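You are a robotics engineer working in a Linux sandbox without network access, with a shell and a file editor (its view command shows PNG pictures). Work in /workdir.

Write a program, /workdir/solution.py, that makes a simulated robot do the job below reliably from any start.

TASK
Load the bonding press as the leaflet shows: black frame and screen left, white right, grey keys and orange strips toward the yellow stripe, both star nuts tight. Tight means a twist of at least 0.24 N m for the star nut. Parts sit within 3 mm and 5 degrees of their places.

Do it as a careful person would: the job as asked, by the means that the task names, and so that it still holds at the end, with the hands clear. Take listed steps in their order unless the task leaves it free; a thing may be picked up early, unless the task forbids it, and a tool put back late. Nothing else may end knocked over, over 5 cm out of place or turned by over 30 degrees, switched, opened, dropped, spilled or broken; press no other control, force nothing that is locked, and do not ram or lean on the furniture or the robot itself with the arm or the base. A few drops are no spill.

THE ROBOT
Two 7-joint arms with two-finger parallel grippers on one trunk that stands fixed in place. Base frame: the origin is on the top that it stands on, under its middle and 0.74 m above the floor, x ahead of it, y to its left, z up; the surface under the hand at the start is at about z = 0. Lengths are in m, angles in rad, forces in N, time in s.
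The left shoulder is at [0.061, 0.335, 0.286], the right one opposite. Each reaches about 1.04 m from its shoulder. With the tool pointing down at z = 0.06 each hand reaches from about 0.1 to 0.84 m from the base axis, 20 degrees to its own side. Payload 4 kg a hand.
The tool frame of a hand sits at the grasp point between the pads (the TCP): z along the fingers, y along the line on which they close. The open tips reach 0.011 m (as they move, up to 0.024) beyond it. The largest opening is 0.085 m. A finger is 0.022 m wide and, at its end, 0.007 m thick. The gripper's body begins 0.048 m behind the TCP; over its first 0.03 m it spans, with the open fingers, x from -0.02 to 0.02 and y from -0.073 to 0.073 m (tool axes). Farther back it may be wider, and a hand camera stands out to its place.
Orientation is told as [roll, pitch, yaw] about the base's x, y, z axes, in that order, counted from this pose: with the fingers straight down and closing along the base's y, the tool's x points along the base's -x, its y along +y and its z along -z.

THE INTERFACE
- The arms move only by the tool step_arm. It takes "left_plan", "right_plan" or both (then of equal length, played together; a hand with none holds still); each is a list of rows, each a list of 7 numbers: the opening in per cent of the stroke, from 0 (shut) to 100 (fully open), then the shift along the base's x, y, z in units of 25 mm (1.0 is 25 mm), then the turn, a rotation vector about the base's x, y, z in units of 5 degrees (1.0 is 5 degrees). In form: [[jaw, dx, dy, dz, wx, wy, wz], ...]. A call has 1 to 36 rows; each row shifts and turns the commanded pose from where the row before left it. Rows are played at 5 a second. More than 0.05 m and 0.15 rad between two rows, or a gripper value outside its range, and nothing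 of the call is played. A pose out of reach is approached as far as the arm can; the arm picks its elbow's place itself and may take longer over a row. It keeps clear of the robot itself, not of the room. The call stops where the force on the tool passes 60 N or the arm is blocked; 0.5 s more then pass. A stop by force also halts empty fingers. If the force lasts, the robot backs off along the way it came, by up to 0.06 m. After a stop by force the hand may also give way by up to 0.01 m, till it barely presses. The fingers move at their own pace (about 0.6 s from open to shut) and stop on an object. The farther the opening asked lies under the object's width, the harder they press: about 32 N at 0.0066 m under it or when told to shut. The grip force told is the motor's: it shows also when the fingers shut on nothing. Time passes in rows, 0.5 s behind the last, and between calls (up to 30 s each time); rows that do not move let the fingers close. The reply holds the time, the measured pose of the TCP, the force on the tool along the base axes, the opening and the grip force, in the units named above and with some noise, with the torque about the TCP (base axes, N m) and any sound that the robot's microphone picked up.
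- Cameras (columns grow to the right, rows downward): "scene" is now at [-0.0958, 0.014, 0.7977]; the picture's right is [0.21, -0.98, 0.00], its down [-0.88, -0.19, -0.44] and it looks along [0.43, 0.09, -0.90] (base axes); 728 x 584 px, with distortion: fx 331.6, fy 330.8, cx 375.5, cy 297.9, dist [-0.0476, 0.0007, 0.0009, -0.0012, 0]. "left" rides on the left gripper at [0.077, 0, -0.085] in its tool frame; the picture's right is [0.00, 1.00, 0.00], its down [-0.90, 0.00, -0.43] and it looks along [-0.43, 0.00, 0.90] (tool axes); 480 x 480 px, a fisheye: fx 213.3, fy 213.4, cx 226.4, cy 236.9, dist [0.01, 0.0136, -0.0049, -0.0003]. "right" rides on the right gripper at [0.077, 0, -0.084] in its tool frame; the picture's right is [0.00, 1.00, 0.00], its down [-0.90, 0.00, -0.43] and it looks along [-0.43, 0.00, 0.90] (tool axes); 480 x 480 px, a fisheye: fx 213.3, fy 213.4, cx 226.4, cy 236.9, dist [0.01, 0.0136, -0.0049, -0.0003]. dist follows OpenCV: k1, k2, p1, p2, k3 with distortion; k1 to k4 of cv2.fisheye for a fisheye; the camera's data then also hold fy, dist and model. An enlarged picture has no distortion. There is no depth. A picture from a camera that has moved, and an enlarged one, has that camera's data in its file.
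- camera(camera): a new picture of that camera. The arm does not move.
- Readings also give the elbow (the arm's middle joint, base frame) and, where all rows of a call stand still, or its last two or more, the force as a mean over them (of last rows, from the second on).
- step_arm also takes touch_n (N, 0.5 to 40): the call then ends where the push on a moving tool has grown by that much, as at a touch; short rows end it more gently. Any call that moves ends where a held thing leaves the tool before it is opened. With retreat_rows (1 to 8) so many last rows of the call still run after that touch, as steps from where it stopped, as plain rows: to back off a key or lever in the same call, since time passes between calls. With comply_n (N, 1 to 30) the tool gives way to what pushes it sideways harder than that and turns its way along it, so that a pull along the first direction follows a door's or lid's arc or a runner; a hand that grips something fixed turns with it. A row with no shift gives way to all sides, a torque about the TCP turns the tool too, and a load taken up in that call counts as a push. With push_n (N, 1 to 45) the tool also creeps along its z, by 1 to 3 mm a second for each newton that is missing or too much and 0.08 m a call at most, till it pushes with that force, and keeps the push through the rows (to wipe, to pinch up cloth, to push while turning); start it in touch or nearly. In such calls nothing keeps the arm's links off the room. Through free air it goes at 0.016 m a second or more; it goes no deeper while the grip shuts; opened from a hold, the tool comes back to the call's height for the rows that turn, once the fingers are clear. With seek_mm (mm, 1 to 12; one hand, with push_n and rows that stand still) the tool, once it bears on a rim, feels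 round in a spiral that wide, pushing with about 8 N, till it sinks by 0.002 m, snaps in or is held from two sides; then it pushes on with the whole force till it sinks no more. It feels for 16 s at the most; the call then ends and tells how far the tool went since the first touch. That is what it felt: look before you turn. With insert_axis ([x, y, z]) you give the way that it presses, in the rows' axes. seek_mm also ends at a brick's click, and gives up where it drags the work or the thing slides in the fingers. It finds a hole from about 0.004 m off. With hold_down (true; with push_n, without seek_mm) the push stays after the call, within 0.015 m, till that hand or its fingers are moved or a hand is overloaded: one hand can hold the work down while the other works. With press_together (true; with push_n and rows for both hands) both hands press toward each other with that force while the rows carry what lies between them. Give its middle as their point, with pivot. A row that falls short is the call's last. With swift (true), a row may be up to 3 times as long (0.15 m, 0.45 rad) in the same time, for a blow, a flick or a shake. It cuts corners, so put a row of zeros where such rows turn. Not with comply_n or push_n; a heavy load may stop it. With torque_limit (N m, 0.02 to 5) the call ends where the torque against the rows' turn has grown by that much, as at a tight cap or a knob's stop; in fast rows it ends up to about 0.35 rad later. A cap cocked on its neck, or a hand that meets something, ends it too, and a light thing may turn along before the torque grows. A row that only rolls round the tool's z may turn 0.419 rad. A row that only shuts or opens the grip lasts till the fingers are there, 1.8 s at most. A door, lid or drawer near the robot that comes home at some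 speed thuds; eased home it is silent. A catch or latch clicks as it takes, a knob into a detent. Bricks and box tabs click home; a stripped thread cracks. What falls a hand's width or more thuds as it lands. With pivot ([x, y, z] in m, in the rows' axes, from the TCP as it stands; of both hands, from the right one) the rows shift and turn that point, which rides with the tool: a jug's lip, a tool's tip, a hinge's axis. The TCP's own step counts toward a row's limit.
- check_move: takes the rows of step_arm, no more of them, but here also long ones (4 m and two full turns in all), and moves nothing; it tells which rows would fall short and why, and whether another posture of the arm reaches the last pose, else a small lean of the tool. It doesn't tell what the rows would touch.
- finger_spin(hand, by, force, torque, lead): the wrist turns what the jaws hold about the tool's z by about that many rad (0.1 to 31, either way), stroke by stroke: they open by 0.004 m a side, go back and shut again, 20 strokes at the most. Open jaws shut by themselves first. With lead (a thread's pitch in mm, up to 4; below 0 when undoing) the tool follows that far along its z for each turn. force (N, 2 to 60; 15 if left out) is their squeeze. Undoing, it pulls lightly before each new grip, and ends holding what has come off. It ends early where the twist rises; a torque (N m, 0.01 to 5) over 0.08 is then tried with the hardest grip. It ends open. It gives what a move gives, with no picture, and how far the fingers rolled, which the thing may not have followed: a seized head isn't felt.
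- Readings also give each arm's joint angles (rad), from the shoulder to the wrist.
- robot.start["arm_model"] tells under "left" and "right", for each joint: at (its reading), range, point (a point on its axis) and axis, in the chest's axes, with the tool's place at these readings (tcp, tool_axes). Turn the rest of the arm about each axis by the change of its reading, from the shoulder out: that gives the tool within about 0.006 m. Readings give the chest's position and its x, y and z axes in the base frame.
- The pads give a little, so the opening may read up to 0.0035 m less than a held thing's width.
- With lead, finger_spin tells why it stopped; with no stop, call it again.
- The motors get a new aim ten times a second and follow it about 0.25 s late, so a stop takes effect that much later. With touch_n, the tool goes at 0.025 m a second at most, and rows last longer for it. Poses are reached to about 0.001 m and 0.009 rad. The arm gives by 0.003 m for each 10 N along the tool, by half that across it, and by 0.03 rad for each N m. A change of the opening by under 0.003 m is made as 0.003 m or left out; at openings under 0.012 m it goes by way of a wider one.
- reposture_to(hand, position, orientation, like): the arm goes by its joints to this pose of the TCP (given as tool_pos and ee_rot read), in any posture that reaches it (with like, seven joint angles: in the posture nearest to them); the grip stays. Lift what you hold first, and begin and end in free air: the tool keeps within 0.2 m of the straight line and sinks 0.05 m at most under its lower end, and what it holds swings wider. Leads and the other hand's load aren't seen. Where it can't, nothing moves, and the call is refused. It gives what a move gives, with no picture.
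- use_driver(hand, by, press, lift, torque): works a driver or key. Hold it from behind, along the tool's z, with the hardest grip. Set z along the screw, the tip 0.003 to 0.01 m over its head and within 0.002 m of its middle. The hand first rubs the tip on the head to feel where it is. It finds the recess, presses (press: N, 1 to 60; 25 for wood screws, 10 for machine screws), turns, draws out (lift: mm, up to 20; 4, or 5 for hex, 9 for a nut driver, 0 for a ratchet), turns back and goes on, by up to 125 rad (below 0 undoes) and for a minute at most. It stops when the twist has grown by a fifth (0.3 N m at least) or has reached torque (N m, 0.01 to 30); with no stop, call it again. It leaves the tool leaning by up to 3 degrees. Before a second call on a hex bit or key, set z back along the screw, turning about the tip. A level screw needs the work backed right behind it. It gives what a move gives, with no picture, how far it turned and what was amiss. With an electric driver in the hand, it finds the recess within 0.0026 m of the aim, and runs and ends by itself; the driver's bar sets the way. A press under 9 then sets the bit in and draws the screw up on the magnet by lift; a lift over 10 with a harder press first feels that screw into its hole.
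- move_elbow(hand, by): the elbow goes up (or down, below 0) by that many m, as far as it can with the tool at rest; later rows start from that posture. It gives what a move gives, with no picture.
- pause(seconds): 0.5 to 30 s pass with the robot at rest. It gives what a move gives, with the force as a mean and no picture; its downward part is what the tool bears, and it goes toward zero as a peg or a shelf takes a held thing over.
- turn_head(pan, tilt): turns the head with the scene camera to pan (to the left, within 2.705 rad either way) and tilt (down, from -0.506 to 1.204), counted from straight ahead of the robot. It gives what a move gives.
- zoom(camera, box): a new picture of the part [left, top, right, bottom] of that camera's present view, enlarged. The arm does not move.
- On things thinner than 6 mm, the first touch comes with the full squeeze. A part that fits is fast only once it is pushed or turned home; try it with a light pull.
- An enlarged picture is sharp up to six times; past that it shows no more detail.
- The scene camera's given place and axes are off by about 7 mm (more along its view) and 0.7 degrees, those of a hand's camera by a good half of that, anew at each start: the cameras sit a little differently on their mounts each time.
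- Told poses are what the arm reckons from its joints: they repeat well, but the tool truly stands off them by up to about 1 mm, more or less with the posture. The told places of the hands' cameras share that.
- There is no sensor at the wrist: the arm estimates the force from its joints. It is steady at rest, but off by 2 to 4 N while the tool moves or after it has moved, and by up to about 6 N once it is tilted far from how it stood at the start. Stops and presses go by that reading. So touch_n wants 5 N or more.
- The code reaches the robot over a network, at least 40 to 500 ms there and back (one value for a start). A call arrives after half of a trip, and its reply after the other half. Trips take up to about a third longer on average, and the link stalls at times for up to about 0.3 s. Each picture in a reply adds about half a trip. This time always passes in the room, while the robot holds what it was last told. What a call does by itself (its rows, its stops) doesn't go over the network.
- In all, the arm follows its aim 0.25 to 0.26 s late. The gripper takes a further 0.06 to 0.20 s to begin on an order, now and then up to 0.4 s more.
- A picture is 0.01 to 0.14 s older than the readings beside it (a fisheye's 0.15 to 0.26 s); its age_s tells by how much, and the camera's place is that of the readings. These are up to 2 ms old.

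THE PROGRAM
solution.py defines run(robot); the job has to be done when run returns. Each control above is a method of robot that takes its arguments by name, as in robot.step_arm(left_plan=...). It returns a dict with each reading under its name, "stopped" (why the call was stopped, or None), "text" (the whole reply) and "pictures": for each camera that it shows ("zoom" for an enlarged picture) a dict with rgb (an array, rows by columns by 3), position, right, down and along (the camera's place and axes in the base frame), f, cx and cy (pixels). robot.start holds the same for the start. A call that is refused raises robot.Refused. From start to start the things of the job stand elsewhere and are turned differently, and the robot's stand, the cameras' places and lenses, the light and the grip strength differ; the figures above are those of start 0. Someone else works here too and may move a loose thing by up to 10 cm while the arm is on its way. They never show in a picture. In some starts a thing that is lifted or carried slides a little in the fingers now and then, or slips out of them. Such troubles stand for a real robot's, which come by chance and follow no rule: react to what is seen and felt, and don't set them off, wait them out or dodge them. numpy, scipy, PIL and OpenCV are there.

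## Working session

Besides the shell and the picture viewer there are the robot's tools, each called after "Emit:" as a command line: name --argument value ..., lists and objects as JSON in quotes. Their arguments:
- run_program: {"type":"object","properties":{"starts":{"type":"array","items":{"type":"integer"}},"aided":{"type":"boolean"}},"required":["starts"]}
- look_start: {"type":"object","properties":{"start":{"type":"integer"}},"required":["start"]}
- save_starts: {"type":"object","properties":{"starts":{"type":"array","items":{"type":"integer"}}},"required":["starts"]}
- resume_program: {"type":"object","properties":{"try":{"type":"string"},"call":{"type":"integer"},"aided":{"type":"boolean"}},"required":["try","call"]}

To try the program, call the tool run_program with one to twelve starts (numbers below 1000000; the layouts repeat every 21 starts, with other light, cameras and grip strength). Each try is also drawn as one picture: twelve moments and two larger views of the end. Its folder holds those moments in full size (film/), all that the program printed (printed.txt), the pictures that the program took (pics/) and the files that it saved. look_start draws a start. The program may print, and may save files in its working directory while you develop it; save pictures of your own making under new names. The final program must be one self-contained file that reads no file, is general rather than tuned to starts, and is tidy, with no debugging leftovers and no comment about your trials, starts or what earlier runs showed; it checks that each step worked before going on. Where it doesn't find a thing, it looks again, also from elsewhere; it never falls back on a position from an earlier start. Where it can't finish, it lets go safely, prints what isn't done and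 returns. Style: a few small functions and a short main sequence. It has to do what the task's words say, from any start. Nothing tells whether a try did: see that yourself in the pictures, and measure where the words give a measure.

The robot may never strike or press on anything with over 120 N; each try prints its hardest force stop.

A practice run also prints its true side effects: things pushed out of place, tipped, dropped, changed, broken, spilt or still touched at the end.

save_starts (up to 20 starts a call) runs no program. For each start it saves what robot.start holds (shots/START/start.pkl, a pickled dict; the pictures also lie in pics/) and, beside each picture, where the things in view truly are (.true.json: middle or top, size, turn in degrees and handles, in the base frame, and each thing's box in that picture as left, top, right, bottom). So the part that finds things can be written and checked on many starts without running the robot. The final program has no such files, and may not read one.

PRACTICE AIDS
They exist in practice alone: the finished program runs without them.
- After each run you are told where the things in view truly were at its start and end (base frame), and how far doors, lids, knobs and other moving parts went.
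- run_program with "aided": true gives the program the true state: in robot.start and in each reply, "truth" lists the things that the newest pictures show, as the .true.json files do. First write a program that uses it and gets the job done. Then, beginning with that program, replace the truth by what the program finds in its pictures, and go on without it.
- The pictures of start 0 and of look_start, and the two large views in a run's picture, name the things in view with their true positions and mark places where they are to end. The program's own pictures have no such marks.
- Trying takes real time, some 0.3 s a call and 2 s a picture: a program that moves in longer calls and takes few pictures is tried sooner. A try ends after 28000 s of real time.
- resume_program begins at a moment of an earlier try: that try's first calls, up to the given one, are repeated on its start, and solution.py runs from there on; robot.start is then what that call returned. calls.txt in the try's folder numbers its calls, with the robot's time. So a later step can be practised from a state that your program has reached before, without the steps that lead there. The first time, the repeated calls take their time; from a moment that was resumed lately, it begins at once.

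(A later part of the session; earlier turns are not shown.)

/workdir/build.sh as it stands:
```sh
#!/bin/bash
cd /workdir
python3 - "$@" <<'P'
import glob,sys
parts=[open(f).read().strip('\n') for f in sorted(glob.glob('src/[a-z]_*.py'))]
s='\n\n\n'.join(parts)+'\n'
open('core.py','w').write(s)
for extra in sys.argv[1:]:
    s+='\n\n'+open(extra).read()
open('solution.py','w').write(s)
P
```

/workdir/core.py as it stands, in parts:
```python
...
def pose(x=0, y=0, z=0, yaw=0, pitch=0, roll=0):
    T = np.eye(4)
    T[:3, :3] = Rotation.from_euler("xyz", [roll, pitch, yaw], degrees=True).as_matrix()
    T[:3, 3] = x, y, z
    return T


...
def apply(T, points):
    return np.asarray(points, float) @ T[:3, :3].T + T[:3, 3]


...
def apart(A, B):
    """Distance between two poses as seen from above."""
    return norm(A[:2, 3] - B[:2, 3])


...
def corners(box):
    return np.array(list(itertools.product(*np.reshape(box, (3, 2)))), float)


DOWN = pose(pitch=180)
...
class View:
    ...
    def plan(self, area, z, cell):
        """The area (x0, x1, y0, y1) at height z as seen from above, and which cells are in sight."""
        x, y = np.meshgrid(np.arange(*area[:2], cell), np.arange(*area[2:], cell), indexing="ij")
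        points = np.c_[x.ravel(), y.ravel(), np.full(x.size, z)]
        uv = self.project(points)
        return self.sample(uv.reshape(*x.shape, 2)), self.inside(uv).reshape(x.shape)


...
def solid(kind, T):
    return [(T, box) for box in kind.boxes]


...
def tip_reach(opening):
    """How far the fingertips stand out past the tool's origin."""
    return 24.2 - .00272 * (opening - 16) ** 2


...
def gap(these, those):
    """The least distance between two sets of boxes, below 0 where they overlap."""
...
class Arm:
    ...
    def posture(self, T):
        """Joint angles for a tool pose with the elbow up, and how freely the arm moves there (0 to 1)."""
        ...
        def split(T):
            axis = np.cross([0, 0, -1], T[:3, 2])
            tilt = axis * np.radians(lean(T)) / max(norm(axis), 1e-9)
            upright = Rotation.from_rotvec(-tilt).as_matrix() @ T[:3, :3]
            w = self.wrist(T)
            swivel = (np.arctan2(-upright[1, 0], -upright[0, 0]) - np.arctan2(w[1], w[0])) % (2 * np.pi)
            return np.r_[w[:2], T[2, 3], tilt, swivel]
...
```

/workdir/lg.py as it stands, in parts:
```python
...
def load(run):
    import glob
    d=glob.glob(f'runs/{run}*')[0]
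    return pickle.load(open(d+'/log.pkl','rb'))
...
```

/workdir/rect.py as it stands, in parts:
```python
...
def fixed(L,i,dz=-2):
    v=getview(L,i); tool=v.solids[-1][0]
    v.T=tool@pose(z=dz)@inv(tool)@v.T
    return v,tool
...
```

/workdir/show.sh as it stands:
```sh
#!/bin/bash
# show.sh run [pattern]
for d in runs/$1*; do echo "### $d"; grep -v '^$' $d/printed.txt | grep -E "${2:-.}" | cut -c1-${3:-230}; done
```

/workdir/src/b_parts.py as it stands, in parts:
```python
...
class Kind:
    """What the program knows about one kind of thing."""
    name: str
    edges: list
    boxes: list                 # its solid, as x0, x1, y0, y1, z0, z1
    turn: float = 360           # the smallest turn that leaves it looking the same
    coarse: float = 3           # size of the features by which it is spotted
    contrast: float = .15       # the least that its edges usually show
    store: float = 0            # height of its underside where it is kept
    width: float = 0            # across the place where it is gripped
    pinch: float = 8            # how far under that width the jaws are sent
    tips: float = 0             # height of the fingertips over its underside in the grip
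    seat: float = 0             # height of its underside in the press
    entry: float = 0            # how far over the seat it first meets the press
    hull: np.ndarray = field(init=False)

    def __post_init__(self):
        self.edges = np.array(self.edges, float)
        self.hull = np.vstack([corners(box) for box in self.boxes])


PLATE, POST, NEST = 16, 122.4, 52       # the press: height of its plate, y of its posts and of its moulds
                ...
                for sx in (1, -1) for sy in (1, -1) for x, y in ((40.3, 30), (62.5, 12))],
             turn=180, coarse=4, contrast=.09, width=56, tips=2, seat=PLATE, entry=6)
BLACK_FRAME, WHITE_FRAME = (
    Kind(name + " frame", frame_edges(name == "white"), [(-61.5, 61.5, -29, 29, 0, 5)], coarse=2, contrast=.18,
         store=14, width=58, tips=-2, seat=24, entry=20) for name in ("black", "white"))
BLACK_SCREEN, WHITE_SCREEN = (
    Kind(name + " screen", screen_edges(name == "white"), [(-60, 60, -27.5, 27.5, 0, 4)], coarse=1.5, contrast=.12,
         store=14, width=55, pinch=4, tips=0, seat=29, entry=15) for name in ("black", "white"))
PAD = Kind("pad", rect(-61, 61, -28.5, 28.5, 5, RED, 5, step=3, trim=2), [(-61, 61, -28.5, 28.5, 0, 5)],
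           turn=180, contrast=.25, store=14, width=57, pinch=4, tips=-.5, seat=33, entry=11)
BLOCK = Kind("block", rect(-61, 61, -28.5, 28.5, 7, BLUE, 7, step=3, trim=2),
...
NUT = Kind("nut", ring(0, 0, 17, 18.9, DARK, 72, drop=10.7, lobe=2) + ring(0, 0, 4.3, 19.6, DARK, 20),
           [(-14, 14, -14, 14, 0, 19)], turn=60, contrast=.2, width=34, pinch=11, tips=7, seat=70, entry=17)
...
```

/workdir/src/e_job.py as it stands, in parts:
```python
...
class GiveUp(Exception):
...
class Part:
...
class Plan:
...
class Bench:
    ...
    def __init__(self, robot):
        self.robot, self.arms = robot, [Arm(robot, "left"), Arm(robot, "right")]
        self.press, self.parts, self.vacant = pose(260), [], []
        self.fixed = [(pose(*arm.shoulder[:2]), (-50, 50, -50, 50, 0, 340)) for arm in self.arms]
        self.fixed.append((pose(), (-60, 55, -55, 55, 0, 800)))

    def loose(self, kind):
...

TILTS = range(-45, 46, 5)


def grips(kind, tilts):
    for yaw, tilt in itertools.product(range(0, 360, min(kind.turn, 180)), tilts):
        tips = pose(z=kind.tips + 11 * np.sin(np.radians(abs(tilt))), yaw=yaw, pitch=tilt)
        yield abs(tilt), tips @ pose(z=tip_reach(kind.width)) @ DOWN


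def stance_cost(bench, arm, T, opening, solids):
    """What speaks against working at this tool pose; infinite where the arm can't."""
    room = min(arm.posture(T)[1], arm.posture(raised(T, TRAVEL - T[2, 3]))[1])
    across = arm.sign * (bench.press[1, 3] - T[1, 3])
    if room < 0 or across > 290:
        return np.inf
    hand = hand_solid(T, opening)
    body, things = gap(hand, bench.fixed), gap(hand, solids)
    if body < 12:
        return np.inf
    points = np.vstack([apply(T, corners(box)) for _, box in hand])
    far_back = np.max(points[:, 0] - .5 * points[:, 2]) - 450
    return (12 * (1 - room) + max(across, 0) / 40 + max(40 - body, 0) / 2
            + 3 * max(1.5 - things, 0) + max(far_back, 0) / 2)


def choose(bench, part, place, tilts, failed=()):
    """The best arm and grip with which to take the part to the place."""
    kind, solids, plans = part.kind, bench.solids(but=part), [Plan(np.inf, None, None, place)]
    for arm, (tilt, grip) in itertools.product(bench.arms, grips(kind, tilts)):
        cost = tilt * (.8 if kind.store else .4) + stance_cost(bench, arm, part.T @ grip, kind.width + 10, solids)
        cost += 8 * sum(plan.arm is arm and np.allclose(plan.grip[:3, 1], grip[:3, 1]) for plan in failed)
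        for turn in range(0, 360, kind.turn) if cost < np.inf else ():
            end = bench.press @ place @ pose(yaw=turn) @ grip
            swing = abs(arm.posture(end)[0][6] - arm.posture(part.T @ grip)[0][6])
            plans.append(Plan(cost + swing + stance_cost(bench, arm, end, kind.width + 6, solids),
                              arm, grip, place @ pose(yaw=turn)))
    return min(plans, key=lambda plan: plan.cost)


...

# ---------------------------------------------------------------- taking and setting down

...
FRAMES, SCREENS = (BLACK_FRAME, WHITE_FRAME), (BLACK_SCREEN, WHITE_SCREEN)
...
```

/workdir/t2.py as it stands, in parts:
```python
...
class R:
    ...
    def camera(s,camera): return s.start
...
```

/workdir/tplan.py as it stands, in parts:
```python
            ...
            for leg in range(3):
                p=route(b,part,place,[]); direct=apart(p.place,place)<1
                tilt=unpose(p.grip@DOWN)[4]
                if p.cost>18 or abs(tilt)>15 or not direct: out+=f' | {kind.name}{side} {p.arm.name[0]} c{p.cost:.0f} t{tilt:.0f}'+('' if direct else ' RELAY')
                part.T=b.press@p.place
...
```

```bash
cd /workdir && ./show.sh 013 . 230
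```

```text
### runs/013_start0
dz 0x1 [0.2568, 0.1513, 0.1162] [0.009, -0.007, -1.576] F [-1.6, -0.7, -1.7] tq [0.32, -0.21, 0.09] [([0.257, 0.15, 0.095], -90.0, 0, [0.089, 0.102])] | None
dz -1x2 [0.2567, 0.1515, 0.1141] [0.007, -0.007, -1.576] F [-0.3, -0.3, -2.1] tq [0.27, 0.1, 0.02] [([0.257, 0.15, 0.093], -90.0, 0, [0.086, 0.1])] | None
dz -1x2 [0.2568, 0.1513, 0.1128] [0.009, -0.009, -1.576] F [-0.4, -0.6, -0.4] tq [0.18, -0.03, 0.05] [([0.257, 0.15, 0.092], -90.0, 0, [0.085, 0.099])] | None
dz -1x2 [0.257, 0.1513, 0.1103] [0.007, -0.007, -1.576] F [-0.7, -1.1, -0.8] tq [0.37, -0.3, -0.07] [([0.257, 0.15, 0.089], -90.0, 0, [0.082, 0.096])] | None
dz -1x2 [0.2569, 0.1512, 0.1079] [0.007, -0.007, -1.576] F [-0.6, -1.4, -0.8] tq [0.39, -0.21, 0.01] [([0.257, 0.15, 0.087], -90.0, 0, [0.08, 0.094])] | None
dz -1x2 [0.2571, 0.1514, 0.1064] [0.007, -0.007, -1.576] F [-1.0, -1.7, -1.5] tq [0.49, -0.28, -0.02] [([0.258, 0.151, 0.085], -90.0, 0, [0.079, 0.092])] | None
dz -1x2 [0.257, 0.1517, 0.1045] [0.007, -0.007, -1.576] F [-1.3, -0.5, -1.9] tq [0.11, -0.27, -0.01] [([0.258, 0.151, 0.084], -90.0, 0, [0.077, 0.09])] | None
dz -1x2 [0.2567, 0.1515, 0.1025] [0.009, -0.007, -1.576] F [0.1, -1.0, -0.7] tq [0.29, -0.07, 0.26] [([0.257, 0.15, 0.081], -90.0, 0, [0.074, 0.088])] | None
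dz -1x2 [0.2568, 0.151, 0.1001] [0.007, -0.009, -1.574] F [-0.9, 0.0, -1.5] tq [-0.01, -0.25, 0.26] [([0.257, 0.15, 0.079], -90.0, 0, [0.072, 0.086])] | None
dz -1x2 [0.2569, 0.1509, 0.0981] [0.007, -0.009, -1.576] F [-0.9, -0.9, -0.5] tq [0.07, 0.0, 0.29] [([0.257, 0.15, 0.077], -90.0, 0, [0.07, 0.084])] | None
dz -1x2 [0.2569, 0.1512, 0.0965] [0.007, -0.007, -1.576] F [-0.7, -0.6, -0.7] tq [0.18, 0.06, 0.21] [([0.258, 0.15, 0.076], -90.0, 0, [0.069, 0.082])] | None
dz -1x2 [0.257, 0.1514, 0.095] [0.009, -0.012, -1.576] F [-0.1, -1.1, -0.3] tq [0.24, 0.17, 0.04] [([0.258, 0.15, 0.074], -90.0, 1, [0.067, 0.082])] | None
dz -1x2 [0.2572, 0.1514, 0.0929] [0.009, -0.016, -1.574] F [0.6, 0.3, 0.8] tq [0.1, 0.1, 0.03] [([0.258, 0.15, 0.072], -90.0, 2, [0.062, 0.082])] | None
dz -1x1 [0.2572, 0.151, 0.0917] [0.009, -0.016, -1.574] F [0.4, -0.1, 0.8] tq [0.15, 0.13, 0.09] [([0.258, 0.15, 0.071], -90.0, 2, [0.06, 0.082])] | None
dz -1x1 [0.2573, 0.1513, 0.0911] [0.009, -0.016, -1.574] F [0.3, 0.3, 0.9] tq [0.14, 0.07, 0.05] [([0.258, 0.15, 0.07], -90.0, 3, [0.058, 0.082])] | None
dz -1x1 [0.2571, 0.1512, 0.091] [0.011, -0.014, -1.574] F [1.6, -0.3, 2.7] tq [0.24, 0.05, 0.1] [([0.258, 0.15, 0.07], -90.0, 3, [0.058, 0.082])] | None
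dz -1x1 [0.2569, 0.1512, 0.091] [0.009, -0.014, -1.573] F [0.7, -0.9, 4.9] tq [0.14, 0.05, 0.14] [([0.257, 0.15, 0.07], -90.0, 3, [0.058, 0.082])] | None
dz -1x1 [0.2569, 0.1512, 0.091] [0.009, -0.014, -1.573] F [0.6, -1.6, 6.5] tq [0.14, 0.07, 0.14] [([0.257, 0.15, 0.07], -90.0, 3, [0.058, 0.082])] | None
dz -1x1 [0.2569, 0.1512, 0.091] [0.009, -0.012, -1.572] F [0.2, -2.3, 8.5] tq [0.14, 0.06, 0.12] [([0.257, 0.15, 0.07], -90.0, 3, [0.058, 0.082])] | None
dz -1x1 [0.2569, 0.1512, 0.091] [0.009, -0.012, -1.572] F [-0.1, -3.0, 10.3] tq [0.15, 0.06, 0.09] [([0.257, 0.15, 0.07], -90.0, 3, [0.058, 0.082])] | None
dz -1x1 [0.2569, 0.1513, 0.091] [0.011, -0.012, -1.572] F [-0.4, -3.6, 12.1] tq [0.14, 0.07, 0.12] [([0.257, 0.15, 0.07], -90.0, 3, [0.058, 0.082])] | None
dz -1x1 [0.2569, 0.1513, 0.091] [0.011, -0.01, -1.572] F [-0.7, -4.4, 13.9] tq [0.17, 0.06, 0.11] [([0.257, 0.15, 0.07], -90.0, 3, [0.058, 0.082])] | None
dz -1x1 [0.2569, 0.1514, 0.091] [0.011, -0.01, -1.572] F [-1.1, -5.0, 15.8] tq [0.15, 0.05, 0.1] [([0.257, 0.15, 0.07], -90.0, 3, [0.058, 0.082])] | None
dz 0x3 [0.2569, 0.1515, 0.091] [0.01, -0.009, -1.573] F [-1.2, -4.9, 15.5] tq [0.17, 0.04, 0.08] [([0.257, 0.15, 0.07], -90.0, 3, [0.058, 0.082])] | None
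END [673.8, 48] real 19 s cpu 1
```

```bash
cd /workdir && cat > x_bar.py <<'E'
def _run0(robot):
    def bar():
        r = robot.camera(camera="right")
        return [(t["centre"], t["yaw"], t["tilt"], t["foot_top_z"]) for t in r["truth"] if t["name"] == "bridge bar"]
    def go(dz, n=1, dx=0, dy=0, **k):
        r = robot.step_arm(right_plan=[[16 / .853, dx / 25, dy / 25, dz / 25, 0, 0, 0]] * n, **k)
        print(f"d {dx:.1f} {dy:.1f} {dz}x{n} {r['right_tool_pos']} {r['right_ee_rot']} F {r['right_wrist_force']} tq {r['right_torque']} {bar()} | {r['stopped']}")
    go(-1, 33, touch_n=9)
    go(-1, 3)
    p = np.zeros(2)
    for a in range(0, 361, 45):
        q = 1.3 * np.array([np.cos(np.radians(a + 180)), np.sin(np.radians(a + 180))]); go(0, 1, *(q - p)); p = q
    go(0, 1, *-p)
    go(-1, 5, touch_n=9)
E
./build.sh dev.py x_bar.py
```

```text
(no output)
```

Emit:
resume_program --try "010_start0" --call 473 --aided true

```text
start 0: the program ran to its end; ended at 667 s after 26 calls; force stops 0; side effects: press bridge is still touched; picture: runs/014_start0/film.png
truly, at the start (base frame, m): alignment mould middle [0.072, 0.583, 0.014], turned 100.0 degrees; black phone frame middle [0.237, 0.364, 0.017], turned -95.0 degrees; black front screen middle [0.39, 0.445, 0.016], turned 85.0 degrees; silicone pad middle [0.218, -0.08, 0.017], turned -102.0 degrees; pressure block middle [0.385, -0.071, 0.01], turned -94.0 degrees; alignment mould middle [0.236, -0.382, 0.014], turned -115.0 degrees; white phone frame middle [0.244, 0.458, 0.017], turned 85.0 degrees; white front screen middle [0.382, 0.352, 0.016], turned -95.0 degrees; silicone pad middle [0.198, -0.171, 0.017], turned -102.0 degrees; pressure block middle [0.393, -0.174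, 0.01], turned -106.0 degrees; bridge bar middle [0.417, 0.146, 0.006], turned -85.0 degrees; star nut middle [0.337, 0.56, 0.01], turned 124.0 degrees; star nut middle [0.329, -0.259, 0.01], turned 152.0 degrees; press leaflet middle [0.573, 0.162, 0.133], turned -92.0 degrees; sealed ampelvo carton middle [0.611, 0.46, 0.051], turned -91.0 degrees; ribbed screen rest middle [0.31, 0.405, 0.007], turned -95.0 degrees
truly, at the end (base frame, m): alignment mould middle [0.258, 0.202, 0.03], turned 90.0 degrees; black phone frame middle [0.258, 0.202, 0.027], turned -90.0 degrees; black front screen middle [0.258, 0.202, 0.031], turned -90.0 degrees; silicone pad middle [0.258, 0.202, 0.035], turned -90.0 degrees; pressure block middle [0.259, 0.202, 0.047], turned -90.0 degrees; alignment mould middle [0.258, 0.098, 0.03], turned -90.0 degrees; white phone frame middle [0.258, 0.098, 0.027], turned -90.0 degrees; white front screen middle [0.258, 0.098, 0.031], turned -90.0 degrees; silicone pad middle [0.259, 0.098, 0.035], turned -90.0 degrees; pressure block middle [0.258, 0.098, 0.048], turned -90.0 degrees; bridge bar middle [0.258, 0.151, 0.064], turned -90.0 degrees; star nut middle [0.337, 0.56, 0.01], turned 124.0 degrees; star nut middle [0.329, -0.259, 0.01], turned 152.0 degrees; ribbed screen rest middle [0.31, 0.405, 0.007], turned -95.0 degrees; ribbed mat rest middle [0.208, -0.125, 0.007], turned -102.0 degrees; press leaflet middle [0.573, 0.162, 0.133], turned -92.0 degrees
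76, 0.1519, 0.088] [0.007, -0.012, -1.573] F [-0.9, -1.3, -0.3] tq [0.47, 0.05, 0.05] [([0.258, 0.151, 0.067], -90.0, 1, [0.058, 0.076])] | None
d -0.9 0.4 0x1 [0.2573, 0.1519, 0.0878] [0.009, -0.011, -1.574] F [-0.4, -3.3, 0.2] tq [0.46, -0.02, -0.1] [([0.258, 0.151, 0.067], -90.0, 1, [0.058, 0.076])] | None
d -0.9 -0.4 0x1 [0.2564, 0.152, 0.088] [0.012, -0.014, -1.569] F [1.7, -1.4, -2.4] tq [0.46, -0.18, 0.14] [([0.257, 0.151, 0.067], -90.0, 1, [0.058, 0.077])] | None
d -0.4 -0.9 0x1 [0.2564, 0.152, 0.088] [0.01, -0.014, -1.569] F [2.0, -1.3, -2.0] tq [0.44, -0.16, 0.12] [([0.257, 0.151, 0.067], -90.0, 1, [0.058, 0.077])] | None
d 1.3 -0.0 0x1 [0.2565, 0.1515, 0.0877] [0.009, -0.012, -1.571] F [1.6, -0.5, -1.9] tq [0.46, -0.02, 0.26] [([0.258, 0.15, 0.067], -90.0, 1, [0.058, 0.076])] | None
d 0.0 0.0 -1x5 [0.257, 0.1514, 0.0852] [0.01, -0.003, -1.574] F [1.1, 0.3, 2.6] tq [0.47, -0.11, 0.14] [([0.258, 0.151, 0.064], -90.0, 1, [0.058, 0.071])] | None
END [666.5, 26] real 12 s cpu 0
```

```bash
cd /workdir && ./show.sh 014 . 200
```

```text
### runs/014_start0
      touch [652.8, 1] 9 stopped in row 30  of 33 z 0.091 [-1.2, 0.1, -0.8] run
d 0.0 0.0 -1x33 [0.2571, 0.1507, 0.091] [0.009, -0.014, -1.574] F [-1.2, 0.1, -0.8] tq [0.2, -0.16, 0.08] [([0.258, 0.15, 0.07], -90.0, 3, [0.058, 0.082])] | stopped in row 30 (right hand): the force 
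d 0.0 0.0 -1x3 [0.2571, 0.152, 0.0909] [0.009, -0.014, -1.574] F [-2.0, -2.0, 2.8] tq [0.44, -0.28, 0.23] [([0.258, 0.151, 0.07], -90.0, 3, [0.058, 0.082])] | None
d -1.3 0.0 0x1 [0.257, 0.152, 0.0909] [0.012, -0.012, -1.574] F [0.5, -2.1, 4.4] tq [0.28, -0.3, 0.15] [([0.258, 0.151, 0.07], -90.0, 3, [0.058, 0.082])] | None
d 0.4 -0.9 0x1 [0.2569, 0.1519, 0.0909] [0.01, -0.012, -1.573] F [-0.5, -0.5, 3.9] tq [0.47, -0.28, 0.19] [([0.258, 0.151, 0.07], -90.0, 3, [0.058, 0.082])] | None
d 0.9 -0.4 0x1 [0.2568, 0.1516, 0.0909] [0.01, -0.012, -1.573] F [-1.0, 1.3, 3.6] tq [0.39, -0.27, 0.23] [([0.257, 0.15, 0.07], -90.0, 3, [0.058, 0.082])] | None
d 0.9 0.4 0x1 [0.2567, 0.1512, 0.091] [0.009, -0.011, -1.573] F [-2.9, -0.2, 6.9] tq [0.0, -0.25, 0.0] [([0.258, 0.15, 0.07], -90.0, 3, [0.058, 0.082])] | None
d 0.4 0.9 0x1 [0.2568, 0.1512, 0.0909] [0.007, -0.01, -1.573] F [-2.8, -1.5, 6.5] tq [0.07, -0.25, 0.09] [([0.258, 0.15, 0.07], -90.0, 3, [0.058, 0.082])] | None
d -0.4 0.9 0x1 [0.2576, 0.1519, 0.088] [0.007, -0.012, -1.573] F [-0.9, -1.3, -0.3] tq [0.47, 0.05, 0.05] [([0.258, 0.151, 0.067], -90.0, 1, [0.058, 0.076])] | None
d -0.9 0.4 0x1 [0.2573, 0.1519, 0.0878] [0.009, -0.011, -1.574] F [-0.4, -3.3, 0.2] tq [0.46, -0.02, -0.1] [([0.258, 0.151, 0.067], -90.0, 1, [0.058, 0.076])] | None
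d -0.9 -0.4 0x1 [0.2564, 0.152, 0.088] [0.012, -0.014, -1.569] F [1.7, -1.4, -2.4] tq [0.46, -0.18, 0.14] [([0.257, 0.151, 0.067], -90.0, 1, [0.058, 0.077])] | None
d -0.4 -0.9 0x1 [0.2564, 0.152, 0.088] [0.01, -0.014, -1.569] F [2.0, -1.3, -2.0] tq [0.44, -0.16, 0.12] [([0.257, 0.151, 0.067], -90.0, 1, [0.058, 0.077])] | None
d 1.3 -0.0 0x1 [0.2565, 0.1515, 0.0877] [0.009, -0.012, -1.571] F [1.6, -0.5, -1.9] tq [0.46, -0.02, 0.26] [([0.258, 0.15, 0.067], -90.0, 1, [0.058, 0.076])] | None
d 0.0 0.0 -1x5 [0.257, 0.1514, 0.0852] [0.01, -0.003, -1.574] F [1.1, 0.3, 2.6] tq [0.47, -0.11, 0.14] [([0.258, 0.151, 0.064], -90.0, 1, [0.058, 0.071])] | None
END [666.5, 26] real 12 s cpu 0
```

```bash
cd /workdir && awk '/^13$/,/^14$/' view/truth.txt; awk '/^16$/,/^17$/' view/truth.txt; cat t2.py | head -40; cat tv.py | head -30; python3 - <<'E'
import pickle,numpy as np
for s in range(20):
    st=pickle.load(open(f'/workdir/shots/{s}/start.pkl','rb'))
    print(s, np.round(st['arm_model']['left']['point'][0],3), np.round(st['arm_model']['right']['point'][1],3), st['chest position'], st['left_tool_pos'], st['right_tool_pos'])
E
```

```text
13
    alignment mould [0.202, 0.555, 0.014] [0.072, 0.14, 0.027] 23.0 0
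    alignment mould [0.27, -0.375, 0.014] [0.072, 0.14, 0.027] -111.0 0
    black front screen [0.357, 0.386, 0.016] [0.055, 0.12, 0.004] 87.0 0
    black phone frame [0.206, 0.3, 0.017] [0.058, 0.123, 0.006] -93.0 0
    bridge bar [0.338, 0.077, 0.006] [0.274, 0.024, 0.012] -90.0 0
    press leaflet [0.558, 0.114, 0.133] [0.42, 0.193, 0.265] -88.0 0
    pressure block [0.337, -0.194, 0.01] [0.057, 0.122, 0.02] -89.0 0
    pressure block [0.372, -0.113, 0.01] [0.057, 0.122, 0.02] -96.0 0
    sealed ampelvo carton [0.561, 0.41, 0.051] [0.102, 0.191, 0.103] -91.0 0
    sealed ampelvo carton [0.569, 0.54, 0.051] [0.102, 0.191, 0.103] -88.0 0
    silicone pad [0.12, -0.098, 0.017] [0.057, 0.122, 0.005] -75.0 0
    silicone pad [0.145, -0.189, 0.017] [0.057, 0.122, 0.005] -75.0 0
    star nut [0.386, -0.271, 0.01] [0.035, 0.035, 0.019] 167.0 0
    star nut [0.386, 0.491, 0.01] [0.035, 0.035, 0.019] -11.0 0
    white front screen [0.352, 0.292, 0.016] [0.055, 0.12, 0.004] -93.0 0
    white phone frame [0.211, 0.393, 0.017] [0.058, 0.123, 0.006] 87.0 0
14
16
    alignment mould [0.185, -0.353, 0.014] [0.072, 0.14, 0.027] 176.0 0
    alignment mould [0.277, 0.599, 0.014] [0.072, 0.14, 0.027] 51.0 0
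    black front screen [0.416, 0.442, 0.016] [0.055, 0.12, 0.004] 86.0 0
    black phone frame [0.264, 0.358, 0.017] [0.058, 0.123, 0.006] -94.0 0
    bridge bar [0.396, 0.124, 0.006] [0.274, 0.024, 0.012] -74.0 0
    pressure block [0.366, -0.06, 0.01] [0.057, 0.122, 0.02] -91.0 0
    pressure block [0.372, -0.147, 0.01] [0.057, 0.122, 0.02] 104.0 0
    ribbed screen rest [0.337, 0.4, 0.007] [0.18, 0.26, 0.014] -94.0 0
    sealed ampelvo carton [0.611, 0.46, 0.051] [0.102, 0.191, 0.103] -91.0 0
    sealed ampelvo carton [0.619, 0.59, 0.051] [0.102, 0.191, 0.103] -88.0 0
    silicone pad [0.182, -0.075, 0.017] [0.057, 0.122, 0.005] -74.0 0
    silicone pad [0.208, -0.166, 0.017] [0.057, 0.122, 0.005] -74.0 0
    star nut [0.408, -0.293, 0.01] [0.035, 0.035, 0.019] 1.0 0
    star nut [0.437, 0.587, 0.01] [0.035, 0.035, 0.019] -52.0 0
    white front screen [0.41, 0.349, 0.016] [0.055, 0.12, 0.004] -94.0 0
    white phone frame [0.27, 0.452, 0.017] [0.058, 0.123, 0.006] 86.0 0
17
from lg import *
import re, collections
P=pickle.load(open('runs/009_start16/probe.pkl','rb'))
class R:
    def __init__(s,st): s.start=st
    def camera(s,camera): return s.start
b=Bench(R(pickle.load(open('shots/16/start.pkl','rb'))))
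def cls(t):
    if 'every row' in t: return 'ok'
    why=re.search(r'row 1: ([^;(]*)',t).group(1).strip()
    return ('other ok' if 'another posture' in t else 'NO')+' / '+why
print(collections.Counter((p['tag'],cls(p['text'])) for p in P))
def cyl(T,opening,c,top=340):
    g=np.linspace(0,1,5); U=np.array(list(itertools.product(g,g,np.linspace(0,1,9))))
    d=[]
    for _,box in hand_solid(T,opening):
        B=np.reshape(box,(3,2)); pts=apply(T,B[:,0]+U*(B[:,1]-B[:,0])); pts=pts[pts[:,2]<top]
        d.append(norm(pts[:,:2]-c[:2],axis=1).min() if len(pts) else 999)
    return min(d),int(np.argmin(d))
for tag,c in (('own',b.arms[1].shoulder),('mast',np.zeros(3)),('other',b.arms[1].shoulder)):
    rows=[]
    for p in P:
        if p['tag']!=tag: continue
        arm=b.arms[p['arm']=='right']; q,room=arm.posture(p['T']); d,i=cyl(p['T'],66,c,340 if tag=='own' else 900)
        rows.append((d,i,cls(p['text']),q,unpose(p['T']@DOWN)))
    rows.sort(key=lambda r:r[0])
    print(tag,' '.join(f"{r[0]:.0f}{'X' if r[2].startswith('NO') else '+' if r[2]=='ok' else 'o'}" for r in rows))
    for r in [r for r in rows if r[2].startswith('NO')][-12:]: print('    ',round(r[0]),r[1],r[2],r[3],r[4].round())
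from core import *
import pickle,json,time,sys
np.set_printoptions(precision=2,suppress=True,linewidth=170)
NAMES={'alignment mould':(MOULD,90),'black phone frame':(BLACK_FRAME,90),'white phone frame':(WHITE_FRAME,90),'black front screen':(BLACK_SCREEN,90),'white front screen':(WHITE_SCREEN,90),'silicone pad':(PAD,90),'pressure block':(BLOCK,90),'bridge bar':(BAR,0),'star nut':(NUT,0)}
def truth(s):
    T={}
    for c in ['scene','left','right']:
        for t in json.load(open(f'shots/{s}/pics/000_{c}.true.json'))['things']:
            if t['name'] in NAMES:
                k,o=NAMES[t['name']]
                T[(t['name'],tuple(t['centre']))]=(k,pose(t['centre'][0]*1e3,t['centre'][1]*1e3,k.store,t['yaw']+o))
    return list(T.values())
def draw(view,items,scale=2):
    im=cv2.resize(view.lens['rgb'],None,fx=scale,fy=scale,interpolation=cv2.INTER_CUBIC)
    for kind,T in items:
        e=find_edges(view,kind,T,.6)
        if not e: continue
        p,a,o,sc,st=e
        uv=view.project(apply(T,p))
        for u,oo,s_,ss in zip(uv,o,sc,st):
            good=abs(oo)<max(.8,.3*s_) and ss>.04
            cv2.circle(im,tuple(np.rint(((u+.5)*scale-.5)*16).astype(int).tolist()),20,(0,255,0) if good else (255,0,255),-1,cv2.LINE_AA,4)
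    return im
if __name__=='__main__':
  for s in map(int,sys.argv[2:]):
    st=pickle.load(open(f'shots/{s}/start.pkl','rb'));tr=truth(s)
    v=View(st['pictures'][sys.argv[1]])
    t0=time.time();line=f'{s}: '
    for kind in [PRESS,MOULD,BLACK_FRAME,WHITE_FRAME,BLACK_SCREEN,WHITE_SCREEN,PAD,BLOCK,BAR,NUT]:
        line+=' '+kind.name[0]+kind.name.split()[-1][:3]+'['
0 [ 0.06   0.33  -0.128] [ 0.064 -0.334  0.   ] [0.0001, -0.0, 0.2858] [0.4215, 0.427, 0.3327] [0.3753, 0.0211, 0.2784]
1 [ 0.06   0.33  -0.128] [ 0.064 -0.334  0.   ] [-0.0001, -0.0002, 0.286] [0.4873, 0.5076, 0.2797] [0.3766, 0.0034, 0.3504]
2 [ 0.06   0.33  -0.128] [ 0.06  -0.335  0.   ] [0.0001, 0.0, 0.2859] [0.4586, -0.031, 0.3834] [0.3911, -0.4896, 0.3596]
3 [ 0.06   0.33  -0.128] [ 0.064 -0.334  0.   ] [-0.0001, -0.0, 0.2858] [0.1644, 0.6539, 0.3374] [0.3757, 0.0207, 0.3416]
4 [ 0.06   0.33  -0.128] [ 0.065 -0.328  0.   ] [0.0002, 0.0, 0.2859] [0.3682, 0.0743, 0.3472] [0.365, -0.2794, 0.3771]
5 [ 0.06   0.33  -0.128] [ 0.062 -0.335  0.   ] [-0.0, -0.0001, 0.2858] [0.3824, 0.2565, 0.3629] [0.3609, -0.1066, 0.349]
6 [ 0.06   0.33  -0.128] [ 0.064 -0.334  0.   ] [-0.0001, -0.0001, 0.2859] [0.3855, 0.4523, 0.3643] [0.3756, 0.0281, 0.363]
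7 [ 0.06   0.33  -0.128] [ 0.06  -0.335  0.   ] [0.0001, -0.0, 0.2858] [0.5423, -0.0385, 0.2941] [0.4806, -0.5541, 0.2901]
8 [ 0.06   0.33  -0.128] [ 0.062 -0.335  0.   ] [-0.0, -0.0001, 0.2859] [0.5412, -0.0509, 0.2975] [0.4348, -0.452, 0.3697]
9 [ 0.06   0.33  -0.128] [ 0.064 -0.334  0.   ] [0.0003, -0.0001, 0.2857] [0.5417, 0.0421, 0.2998] [0.4293, -0.426, 0.2841]
10 [ 0.06   0.33  -0.128] [ 0.058 -0.335  0.   ] [-0.0001, -0.0, 0.2858] [0.4245, 0.1769, 0.3679] [0.4931, -0.2264, 0.2928]
11 [ 0.06   0.33  -0.128] [ 0.063 -0.334  0.   ] [0.0001, -0.0002, 0.2858] [0.4587, 0.0212, 0.3755] [0.4339, -0.4024, 0.3107]
12 [ 0.06   0.33  -0.128] [ 0.063 -0.334  0.   ] [-0.0, 0.0, 0.2859] [0.4589, 0.4268, 0.3747] [0.374, -0.0362, 0.343]
13 [ 0.06   0.33  -0.128] [ 0.064 -0.334  0.   ] [0.0, 0.0001, 0.2857] [0.5425, 0.4231, 0.2899] [0.3764, 0.0004, 0.293]
14 [ 0.06   0.33  -0.128] [ 0.06  -0.335  0.   ] [-0.0001, -0.0001, 0.2859] [0.3366, 0.1677, 0.3769] [0.4342, -0.1501, 0.3008]
15 [ 0.06   0.33  -0.128] [ 0.06  -0.335  0.   ] [-0.0001, 0.0001, 0.2857] [0.4227, 0.1812, 0.3276] [0.4389, -0.1379, 0.3295]
16 [ 0.06   0.33  -0.128] [ 0.062 -0.335  0.   ] [-0.0001, -0.0001, 0.2858] [0.4479, 0.4395, 0.335] [0.4564, -0.0509, 0.37]
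17 [ 0.06   0.33  -0.128] [ 0.064 -0.334  0.   ] [-0.0, 0.0001, 0.2859] [0.4454, 0.4205, 0.3605] [0.3761, -0.0074, 0.3217]
18 [ 0.06   0.33  -0.128] [ 0.061 -0.335  0.   ] [-0.0, -0.0001, 0.2858] [0.4569, -0.0471, 0.3758] [0.4653, -0.5056, 0.3396]
19 [ 0.06   0.33  -0.128] [ 0.057 -0.335  0.   ] [0.0001, 0.0002, 0.2858] [0.3633, 0.0974, 0.372] [0.4824, -0.2506, 0.2804]
```

```bash
cd /workdir && python3 - <<'E'
import cv2,numpy as np,glob
ims=[cv2.imread(glob.glob(f'shots/{s}/pics/*scene.png')[0]) for s in (13,16)]
cv2.imwrite('view/s1316.png',np.hstack(ims))
E
```

```text
(no output)
```

View /workdir/view/s1316.png

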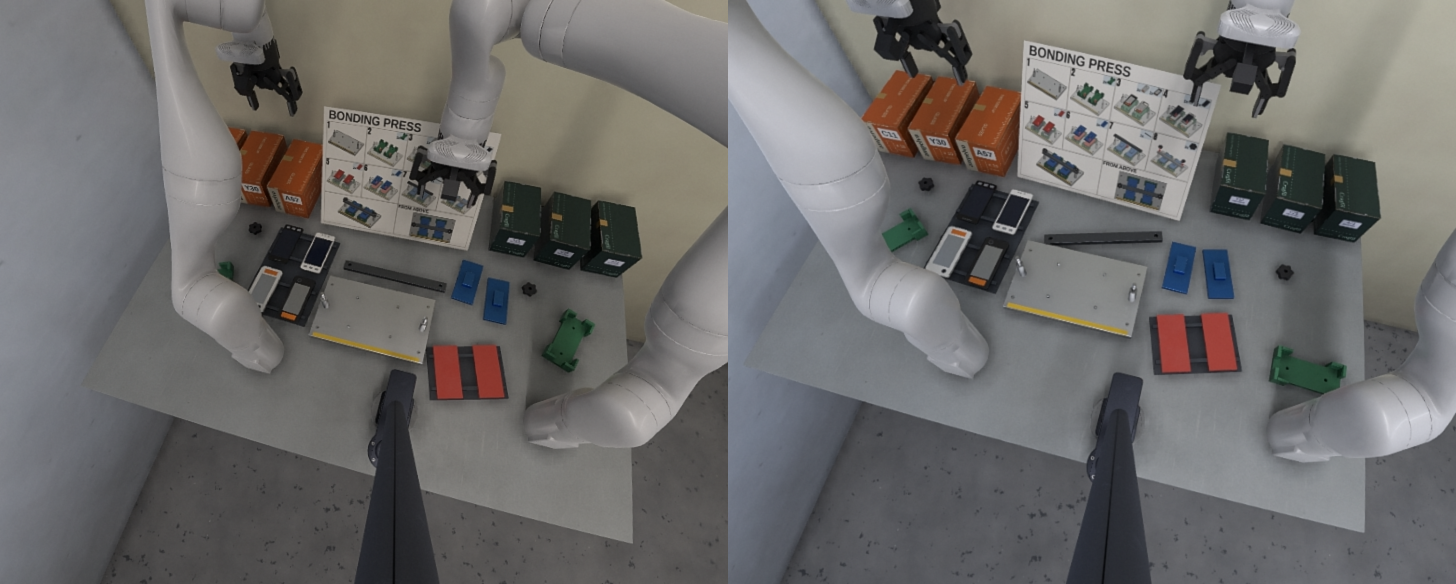

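```bash
cd /workdir && python3 - <<'E'
import re
p='src/e_job.py'; s=open(p).read()
def rep(a,b):
    global s
    assert s.count(a)==1,(s.count(a),a)
    s=s.replace(a,b)
rep('''        self.fixed = [(pose(*arm.shoulder[:2]), (-50, 50, -50, 50, 0, 340)) for arm in self.arms]
        self.fixed.append((pose(), (-60, 55, -55, 55, 0, 800)))
''','''        self.fixed = [(pose(x, y, 0, yaw), (-47, 47, -19, 19, 0, top)) for yaw in (0, 45, 90, 135)
                      for x, y, top in [(0, 0, 800), *((*arm.shoulder[:2], 340) for arm in self.arms)]]
''')
rep('''TILTS = range(-45, 46, 5)


def grips(kind, tilts):
    for yaw, tilt in itertools.product(range(0, 360, min(kind.turn, 180)), tilts):
        tips = pose(z=kind.tips + 11 * np.sin(np.radians(abs(tilt))), yaw=yaw, pitch=tilt)
        yield abs(tilt), tips @ pose(z=tip_reach(kind.width)) @ DOWN
''','''def grips(part, upright):
    """The tool's poses in the part's frame with their costs, the plainest first."""
    kind, found = part.kind, []
    height = max(kind.tips, .3 - part.T[2, 3])
    for yaw, tilt, shift in itertools.product(range(0, 360, min(kind.turn, 180)), range(-55, 56, 5), (0, -1, 1)):
        if not (upright and tilt or shift and not kind.slide):
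            tips = pose(yaw=yaw) @ pose(shift * kind.slide, 0, height + 11 * np.sin(np.radians(abs(tilt))), 0, tilt)
            found.append((abs(tilt) * (.8 if kind.store else .4) + 6 * abs(shift),
                          tips @ pose(z=tip_reach(kind.width)) @ DOWN))
    return sorted(found, key=lambda grip: grip[0])
''')
rep('''    if body < 12:
        return np.inf
''','''    if body < 10:
        return np.inf
''')
a=s.index('def choose('); b=s.index('# ---------------------------------------------------------------- taking')
s=s[:a]+'''def choose(bench, part, place, failed=(), limit=np.inf):
    """The best arm and grip with which to take the part to the place, if they cost less than the limit."""
    kind, solids, best = part.kind, bench.solids(but=part), Plan(limit, None, None, place)
    for (cost, grip), arm in itertools.product(grips(part, kind is NUT and place[2, 3] > PLATE), bench.arms):
        if cost >= best.cost:
            break
        cost += stance_cost(bench, arm, part.T @ grip, kind.width + 10, solids)
        cost += 8 * sum(plan.arm is arm and np.allclose(plan.grip[:3, 1], grip[:3, 1]) for plan in failed)
        for turn in range(0, 360, kind.turn) if cost < best.cost else ():
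            end = bench.press @ place @ pose(yaw=turn) @ grip
            swing = abs(arm.posture(end)[0][6] - arm.posture(part.T @ grip)[0][6])
            total = cost + swing + stance_cost(bench, arm, end, kind.width + 6, solids)
            if total < best.cost:
                best = Plan(total, arm, grip, place @ pose(yaw=turn))
    return best


def route(bench, part, place, failed):
    """The next leg of a part's way: to its place, or to a spot where it can be gripped anew."""
    kind = part.kind
    best = choose(bench, part, place, failed)
    least = best.cost
    spots = [bench.press @ place @ pose(yaw=180)] if kind in FRAMES else []
    spots += [T for T in bench.vacant if gap(solid(kind, T), bench.solids(but=part)) > 25]
    for T in spots:
        if least > 40 and apart(T, part.T) > 30:
            leg = choose(bench, part, inv(bench.press) @ T, failed, least - 20)
            onward = choose(bench, Part(kind, T), place, (), least - 20 - leg.cost)
            if leg.arm and onward.arm:
                best, least = leg, 20 + leg.cost + onward.cost
    if not best.arm:
        raise GiveUp(f"no arm reaches the {kind.name}")
    return best


'''+s[b:]
open(p,'w').write(s)
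p='src/b_parts.py'; s=open(p).read()
rep('''    seat: float = 0  ''','''    slide: float = 0            # how far from its middle it may be gripped
    seat: float = 0  ''')
rep('width=56, tips=2,','width=56, tips=2, slide=18,')
rep('tips=-2, seat=24','tips=-2, slide=18, seat=24')
rep('pinch=4, tips=0,','pinch=4, tips=0, slide=18,')
rep('tips=-.5, seat','tips=-.5, slide=18, seat')
open(p,'w').write(s)
E
sed -i "s/tilt=unpose(p.grip@DOWN)\[4\]/tilt=unpose(p.grip@DOWN)[4]; sh=apply(p.grip,[0,0,tip_reach(kind.width)])[0]/; s/t{tilt:.0f}'/t{tilt:.0f} s{sh:.0f}'/; s/direct=apart(p.place,place)<1/direct=apart(p.place,place)<1 and abs(wrap(unpose(inv(place)@p.place)[3],kind.turn))<1/" tplan.py; ./build.sh; python3 tplan.py $(seq 0 19)
```

```text
0 press [245. 148.   1.] q 0.97 n=13:  | mould1 l c8 t-15 s0 | mould-1 r c9 t-20 s-0 | black frame1 l c17 t-20 s-0 | white frame-1 l c20 t-10 s0 | pad-1 r c18 t-20 s-0 | nut1 l c6 t-0 s0 RELAY 2s
1 press [266. 145.  -1.] q 0.95 n=13:  | mould-1 r c11 t-25 s-0 | black frame1 l c24 t-30 s-0 | white frame-1 l c32 t-10 s-18 | bar0 l c42 t-0 s0 | nut1 l c18 t-5 s0 RELAY | nut-1 r c27 t-0 s0 2s
2 press [ 256. -142.   -0.] q 0.97 n=13:  | mould1 l c11 t-25 s-0 | white frame-1 l c23 t-25 s0 | pad1 l c22 t-0 s18 | pad-1 r c20 t-20 s-0 | nut-1 r c0 t-0 s-0 RELAY 1s
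3 press [254. 154.   0.] q 0.95 n=13:  | mould-1 r c9 t-20 s0 | black frame1 l c16 t-20 s-0 | white frame-1 l c26 t-10 s0 | nut1 l c1 t-0 s0 RELAY 2s
4 press [261. -46.   1.] q 0.95 n=13:  | white frame-1 l c16 t-15 s0 | pad-1 r c16 t-20 s-0 | nut1 l c5 t-10 s0 RELAY | nut-1 r c22 t-0 s0 1s
5 press [261.  50.  -1.] q 0.96 n=13:  | mould1 l c8 t-20 s0 | mould-1 r c12 t-25 s-0 | white frame-1 l c42 t-15 s-18 | pad-1 r c22 t-25 s-0 1s
6 press [251. 144.  -0.] q 0.98 n=13:  | mould-1 r c11 t-25 s-0 | black frame1 l c20 t-25 s-0 | white frame-1 l c23 t-10 s0 | pad-1 r c25 t-30 s-0 | nut1 l c6 t-0 s0 RELAY 1s
7 press [ 262. -153.   -0.] q 0.96 n=13:  | mould1 l c11 t-25 s0 | white frame-1 r c24 t-5 s18 | pad1 r c23 t-25 s-0 | pad-1 r c16 t-20 s-0 | nut-1 r c0 t-0 s-0 RELAY 2s
8 press [ 264. -149.   -0.] q 0.95 n=13:  | mould1 l c9 t-20 s-0 | white frame-1 l c27 t-25 s0 | pad1 r c22 t-25 s-0 | pad-1 r c16 t-20 s-0 | nut-1 r c1 t-0 s0 RELAY 1s
9 press [254. -48.   0.] q 0.96 n=13:  | mould1 l c12 t-30 s0 | white frame-1 l c31 t-20 s0 | pad-1 r c22 t-25 s-0 0s
10 press [261.  62.  -0.] q 0.96 n=13:  | white frame-1 l c23 t-10 s0 | pad-1 r c20 t-25 s-0 | nut1 l c24 t-0 s-0 | nut-1 r c7 t-15 s0 RELAY 1s
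11 press [260. -66.   0.] q 0.95 n=13:  | mould1 l c7 t-15 s-0 | mould-1 r c7 t-15 s-0 | white frame-1 l c19 t-20 s0 | pad-1 r c17 t-20 s-0 | nut1 l c17 t-30 s-0 RELAY | nut-1 r c34 t-0 s0 1s
12 press [261. 155.  -0.] q 0.96 n=13:  | mould-1 r c13 t-30 s-0 | black frame1 l c17 t-20 s-0 | white frame-1 l c22 t-10 s0 | pad-1 r c13 t-15 s-0 | nut1 l c25 t-5 s0 RELAY 3s
13 press [204. 100.  -0.] q 0.98 n=13:  | mould1 l c6 t-15 s-0 | mould-1 r c7 t-15 s-0 | white frame-1 l c22 t-25 s0 RELAY | black screen1 l c20 t5 s0 | pad1 r c14 t-15 s-0 | nut1 l c6 t-0 s-0 RELAY 2s
14 press [255.  54.   0.] q 0.96 n=13:  | mould-1 r c11 t-25 s0 | white frame-1 l c35 t-15 s0 | pad-1 r c17 t-20 s-0 | nut1 l c24 t-0 s0 0s
15 press [255.  52.  -0.] q 0.96 n=13:  | mould1 l c7 t-15 s-0 | mould-1 r c7 t-15 s-0 | white frame-1 l c34 t-15 s0 | pad-1 r c25 t-30 s-0 1s
16 press [242. 158.  -1.] q 0.96 n=13:  | mould1 l c7 t-15 s-0 | mould-1 r c28 t-50 s-0 | black frame1 l c13 t-15 s-0 | pad-1 r c13 t-15 s-0 | nut1 l c10 t-10 s0 RELAY 1s
17 press [263. 152.   0.] q 0.97 n=13:  | black frame1 l c13 t-15 s-0 | pad-1 r c15 t-15 s-0 | bar0 r c22 t-0 s0 | nut1 l c6 t-0 s0 RELAY 1s
18 press [ 260. -143.    0.] q 0.96 n=13:  | mould1 l c10 t-25 s-0 | white frame-1 l c24 t-25 s0 | pad-1 r c17 t-20 s-0 | nut-1 r c22 t10 s0 RELAY 2s
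19 press [265. -49.  -0.] q 0.96 n=13:  | white frame-1 l c18 t-15 s0 | pad-1 r c14 t-15 s-0 | block-1 r c27 t-0 s0 1s
```

```bash
cd /workdir && python3 - <<'E'
import json,glob,numpy as np
from core import *
np.set_printoptions(precision=0,suppress=True,linewidth=200)
P={0:(258,150),1:(258,150),2:(258,-150),3:(258,150),4:(258,-50),5:(258,50),6:(258,150),7:(258,-150),8:(258,-150),9:(258,-50),10:(258,50),11:(258,-50),12:(258,150),13:(208,100),14:(258,50),15:(258,50),16:(258,150),17:(258,150),18:(258,-150),19:(258,-50)}
for s in range(20):
    T={}
    for c in ['scene','left','right']:
        for t in json.load(open(f'shots/{s}/pics/000_{c}.true.json'))['things']: T[(t['name'],tuple(t['centre']))]=t
    out=f'{s} '
    for t in T.values():
        c=np.array(t['centre'])*1e3; z=np.array(t['size'])*1e3
        if 'leaflet' in t['name'] or 'carton' in t['name']:
            pts=apply(pose(*c,t['yaw']),corners(np.c_[-z/2,z/2]))-[*P[s],0]
            out+=f" | {t['name'].split()[-1][:4]} x{pts[:,0].min():.0f}..{pts[:,0].max():.0f} y{pts[:,1].min():.0f}..{pts[:,1].max():.0f}"
        elif t['name'] in('star nut','bridge bar','pressure block') and c[0]-P[s][0]>165: out+=f" | *{t['name'].split()[-1]} {c[:2]-P[s]}"
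    print(out)
E
```

```text
0  | leaf x211..419 y-201..225 | cart x257..449 y257..363
1  | *nut [195. 350.] | *nut [ 222. -308.] | cart x256..450 y256..364 | cart x264..458 y386..494 | cart x262..452 y514..616
2  | *nut [190. 414.] | leaf x224..438 y-221..209 | cart x280..446 y-356..-254 | cart x274..444 y-489..-381
3  | *block [ 199. -295.] | *nut [ 170. -196.] | leaf x206..406 y-209..215 | cart x280..446 y-356..-254
4  | *nut [ 206. -468.] | leaf x226..454 y-196..240
5  | *block [ 188. -123.] | *block [ 170. -295.] | *nut [197. 458.] | leaf x247..461 y-202..228
6  | *nut [ 178. -459.] | cart x256..450 y256..364 | leaf x245..459 y-195..235
7  | *block [ 199. -318.] | leaf x227..449 y-213..219 | cart x275..443 y-488..-382 | cart x280..446 y-356..-254
8  | leaf x180..408 y-224..212 | cart x257..449 y257..363 | cart x280..446 y-356..-254
9  | leaf x232..454 y-222..210 | cart x275..443 y-488..-382 | cart x280..446 y-356..-254
10  | *block [ 179. -350.] | *bar [176. -18.] | *nut [205. 457.] | cart x280..446 y-356..-254 | cart x274..444 y-489..-381 | leaf x244..452 y-222..204
11  | *nut [ 224. -434.] | cart x280..446 y-356..-254 | cart x275..443 y-488..-382 | leaf x230..438 y-219..207
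12  | *nut [220. 414.] | *nut [ 194. -456.] | cart x256..450 y256..364 | leaf x240..440 y-233..191
13  | *nut [178. 391.] | *nut [ 178. -371.] | cart x257..449 y257..363 | cart x264..458 y386..494 | leaf x246..454 y-199..227
14  | *block [ 190. -316.] | *nut [204. 398.] | leaf x212..420 y-220..206 | cart x280..446 y-356..-254
15  | *block [ 176. -345.] | *bar [170. -13.] | leaf x212..420 y-205..221 | cart x280..446 y-356..-254
16  | *nut [179. 437.] | cart x257..449 y257..363 | cart x264..458 y386..494
17  | *nut [ 189. -385.] | cart x256..450 y256..364 | leaf x256..456 y-235..189
18  | *nut [173. 329.] | *nut [ 211. -466.] | cart x280..446 y-356..-254 | cart x274..444 y-489..-381 | leaf x243..436 y-202..218
19  | *block [ 215. -385.] | *nut [200. 421.] | cart x280..446 y-356..-254 | leaf x235..463 y-202..234 | cart x275..443 y-488..-382
```

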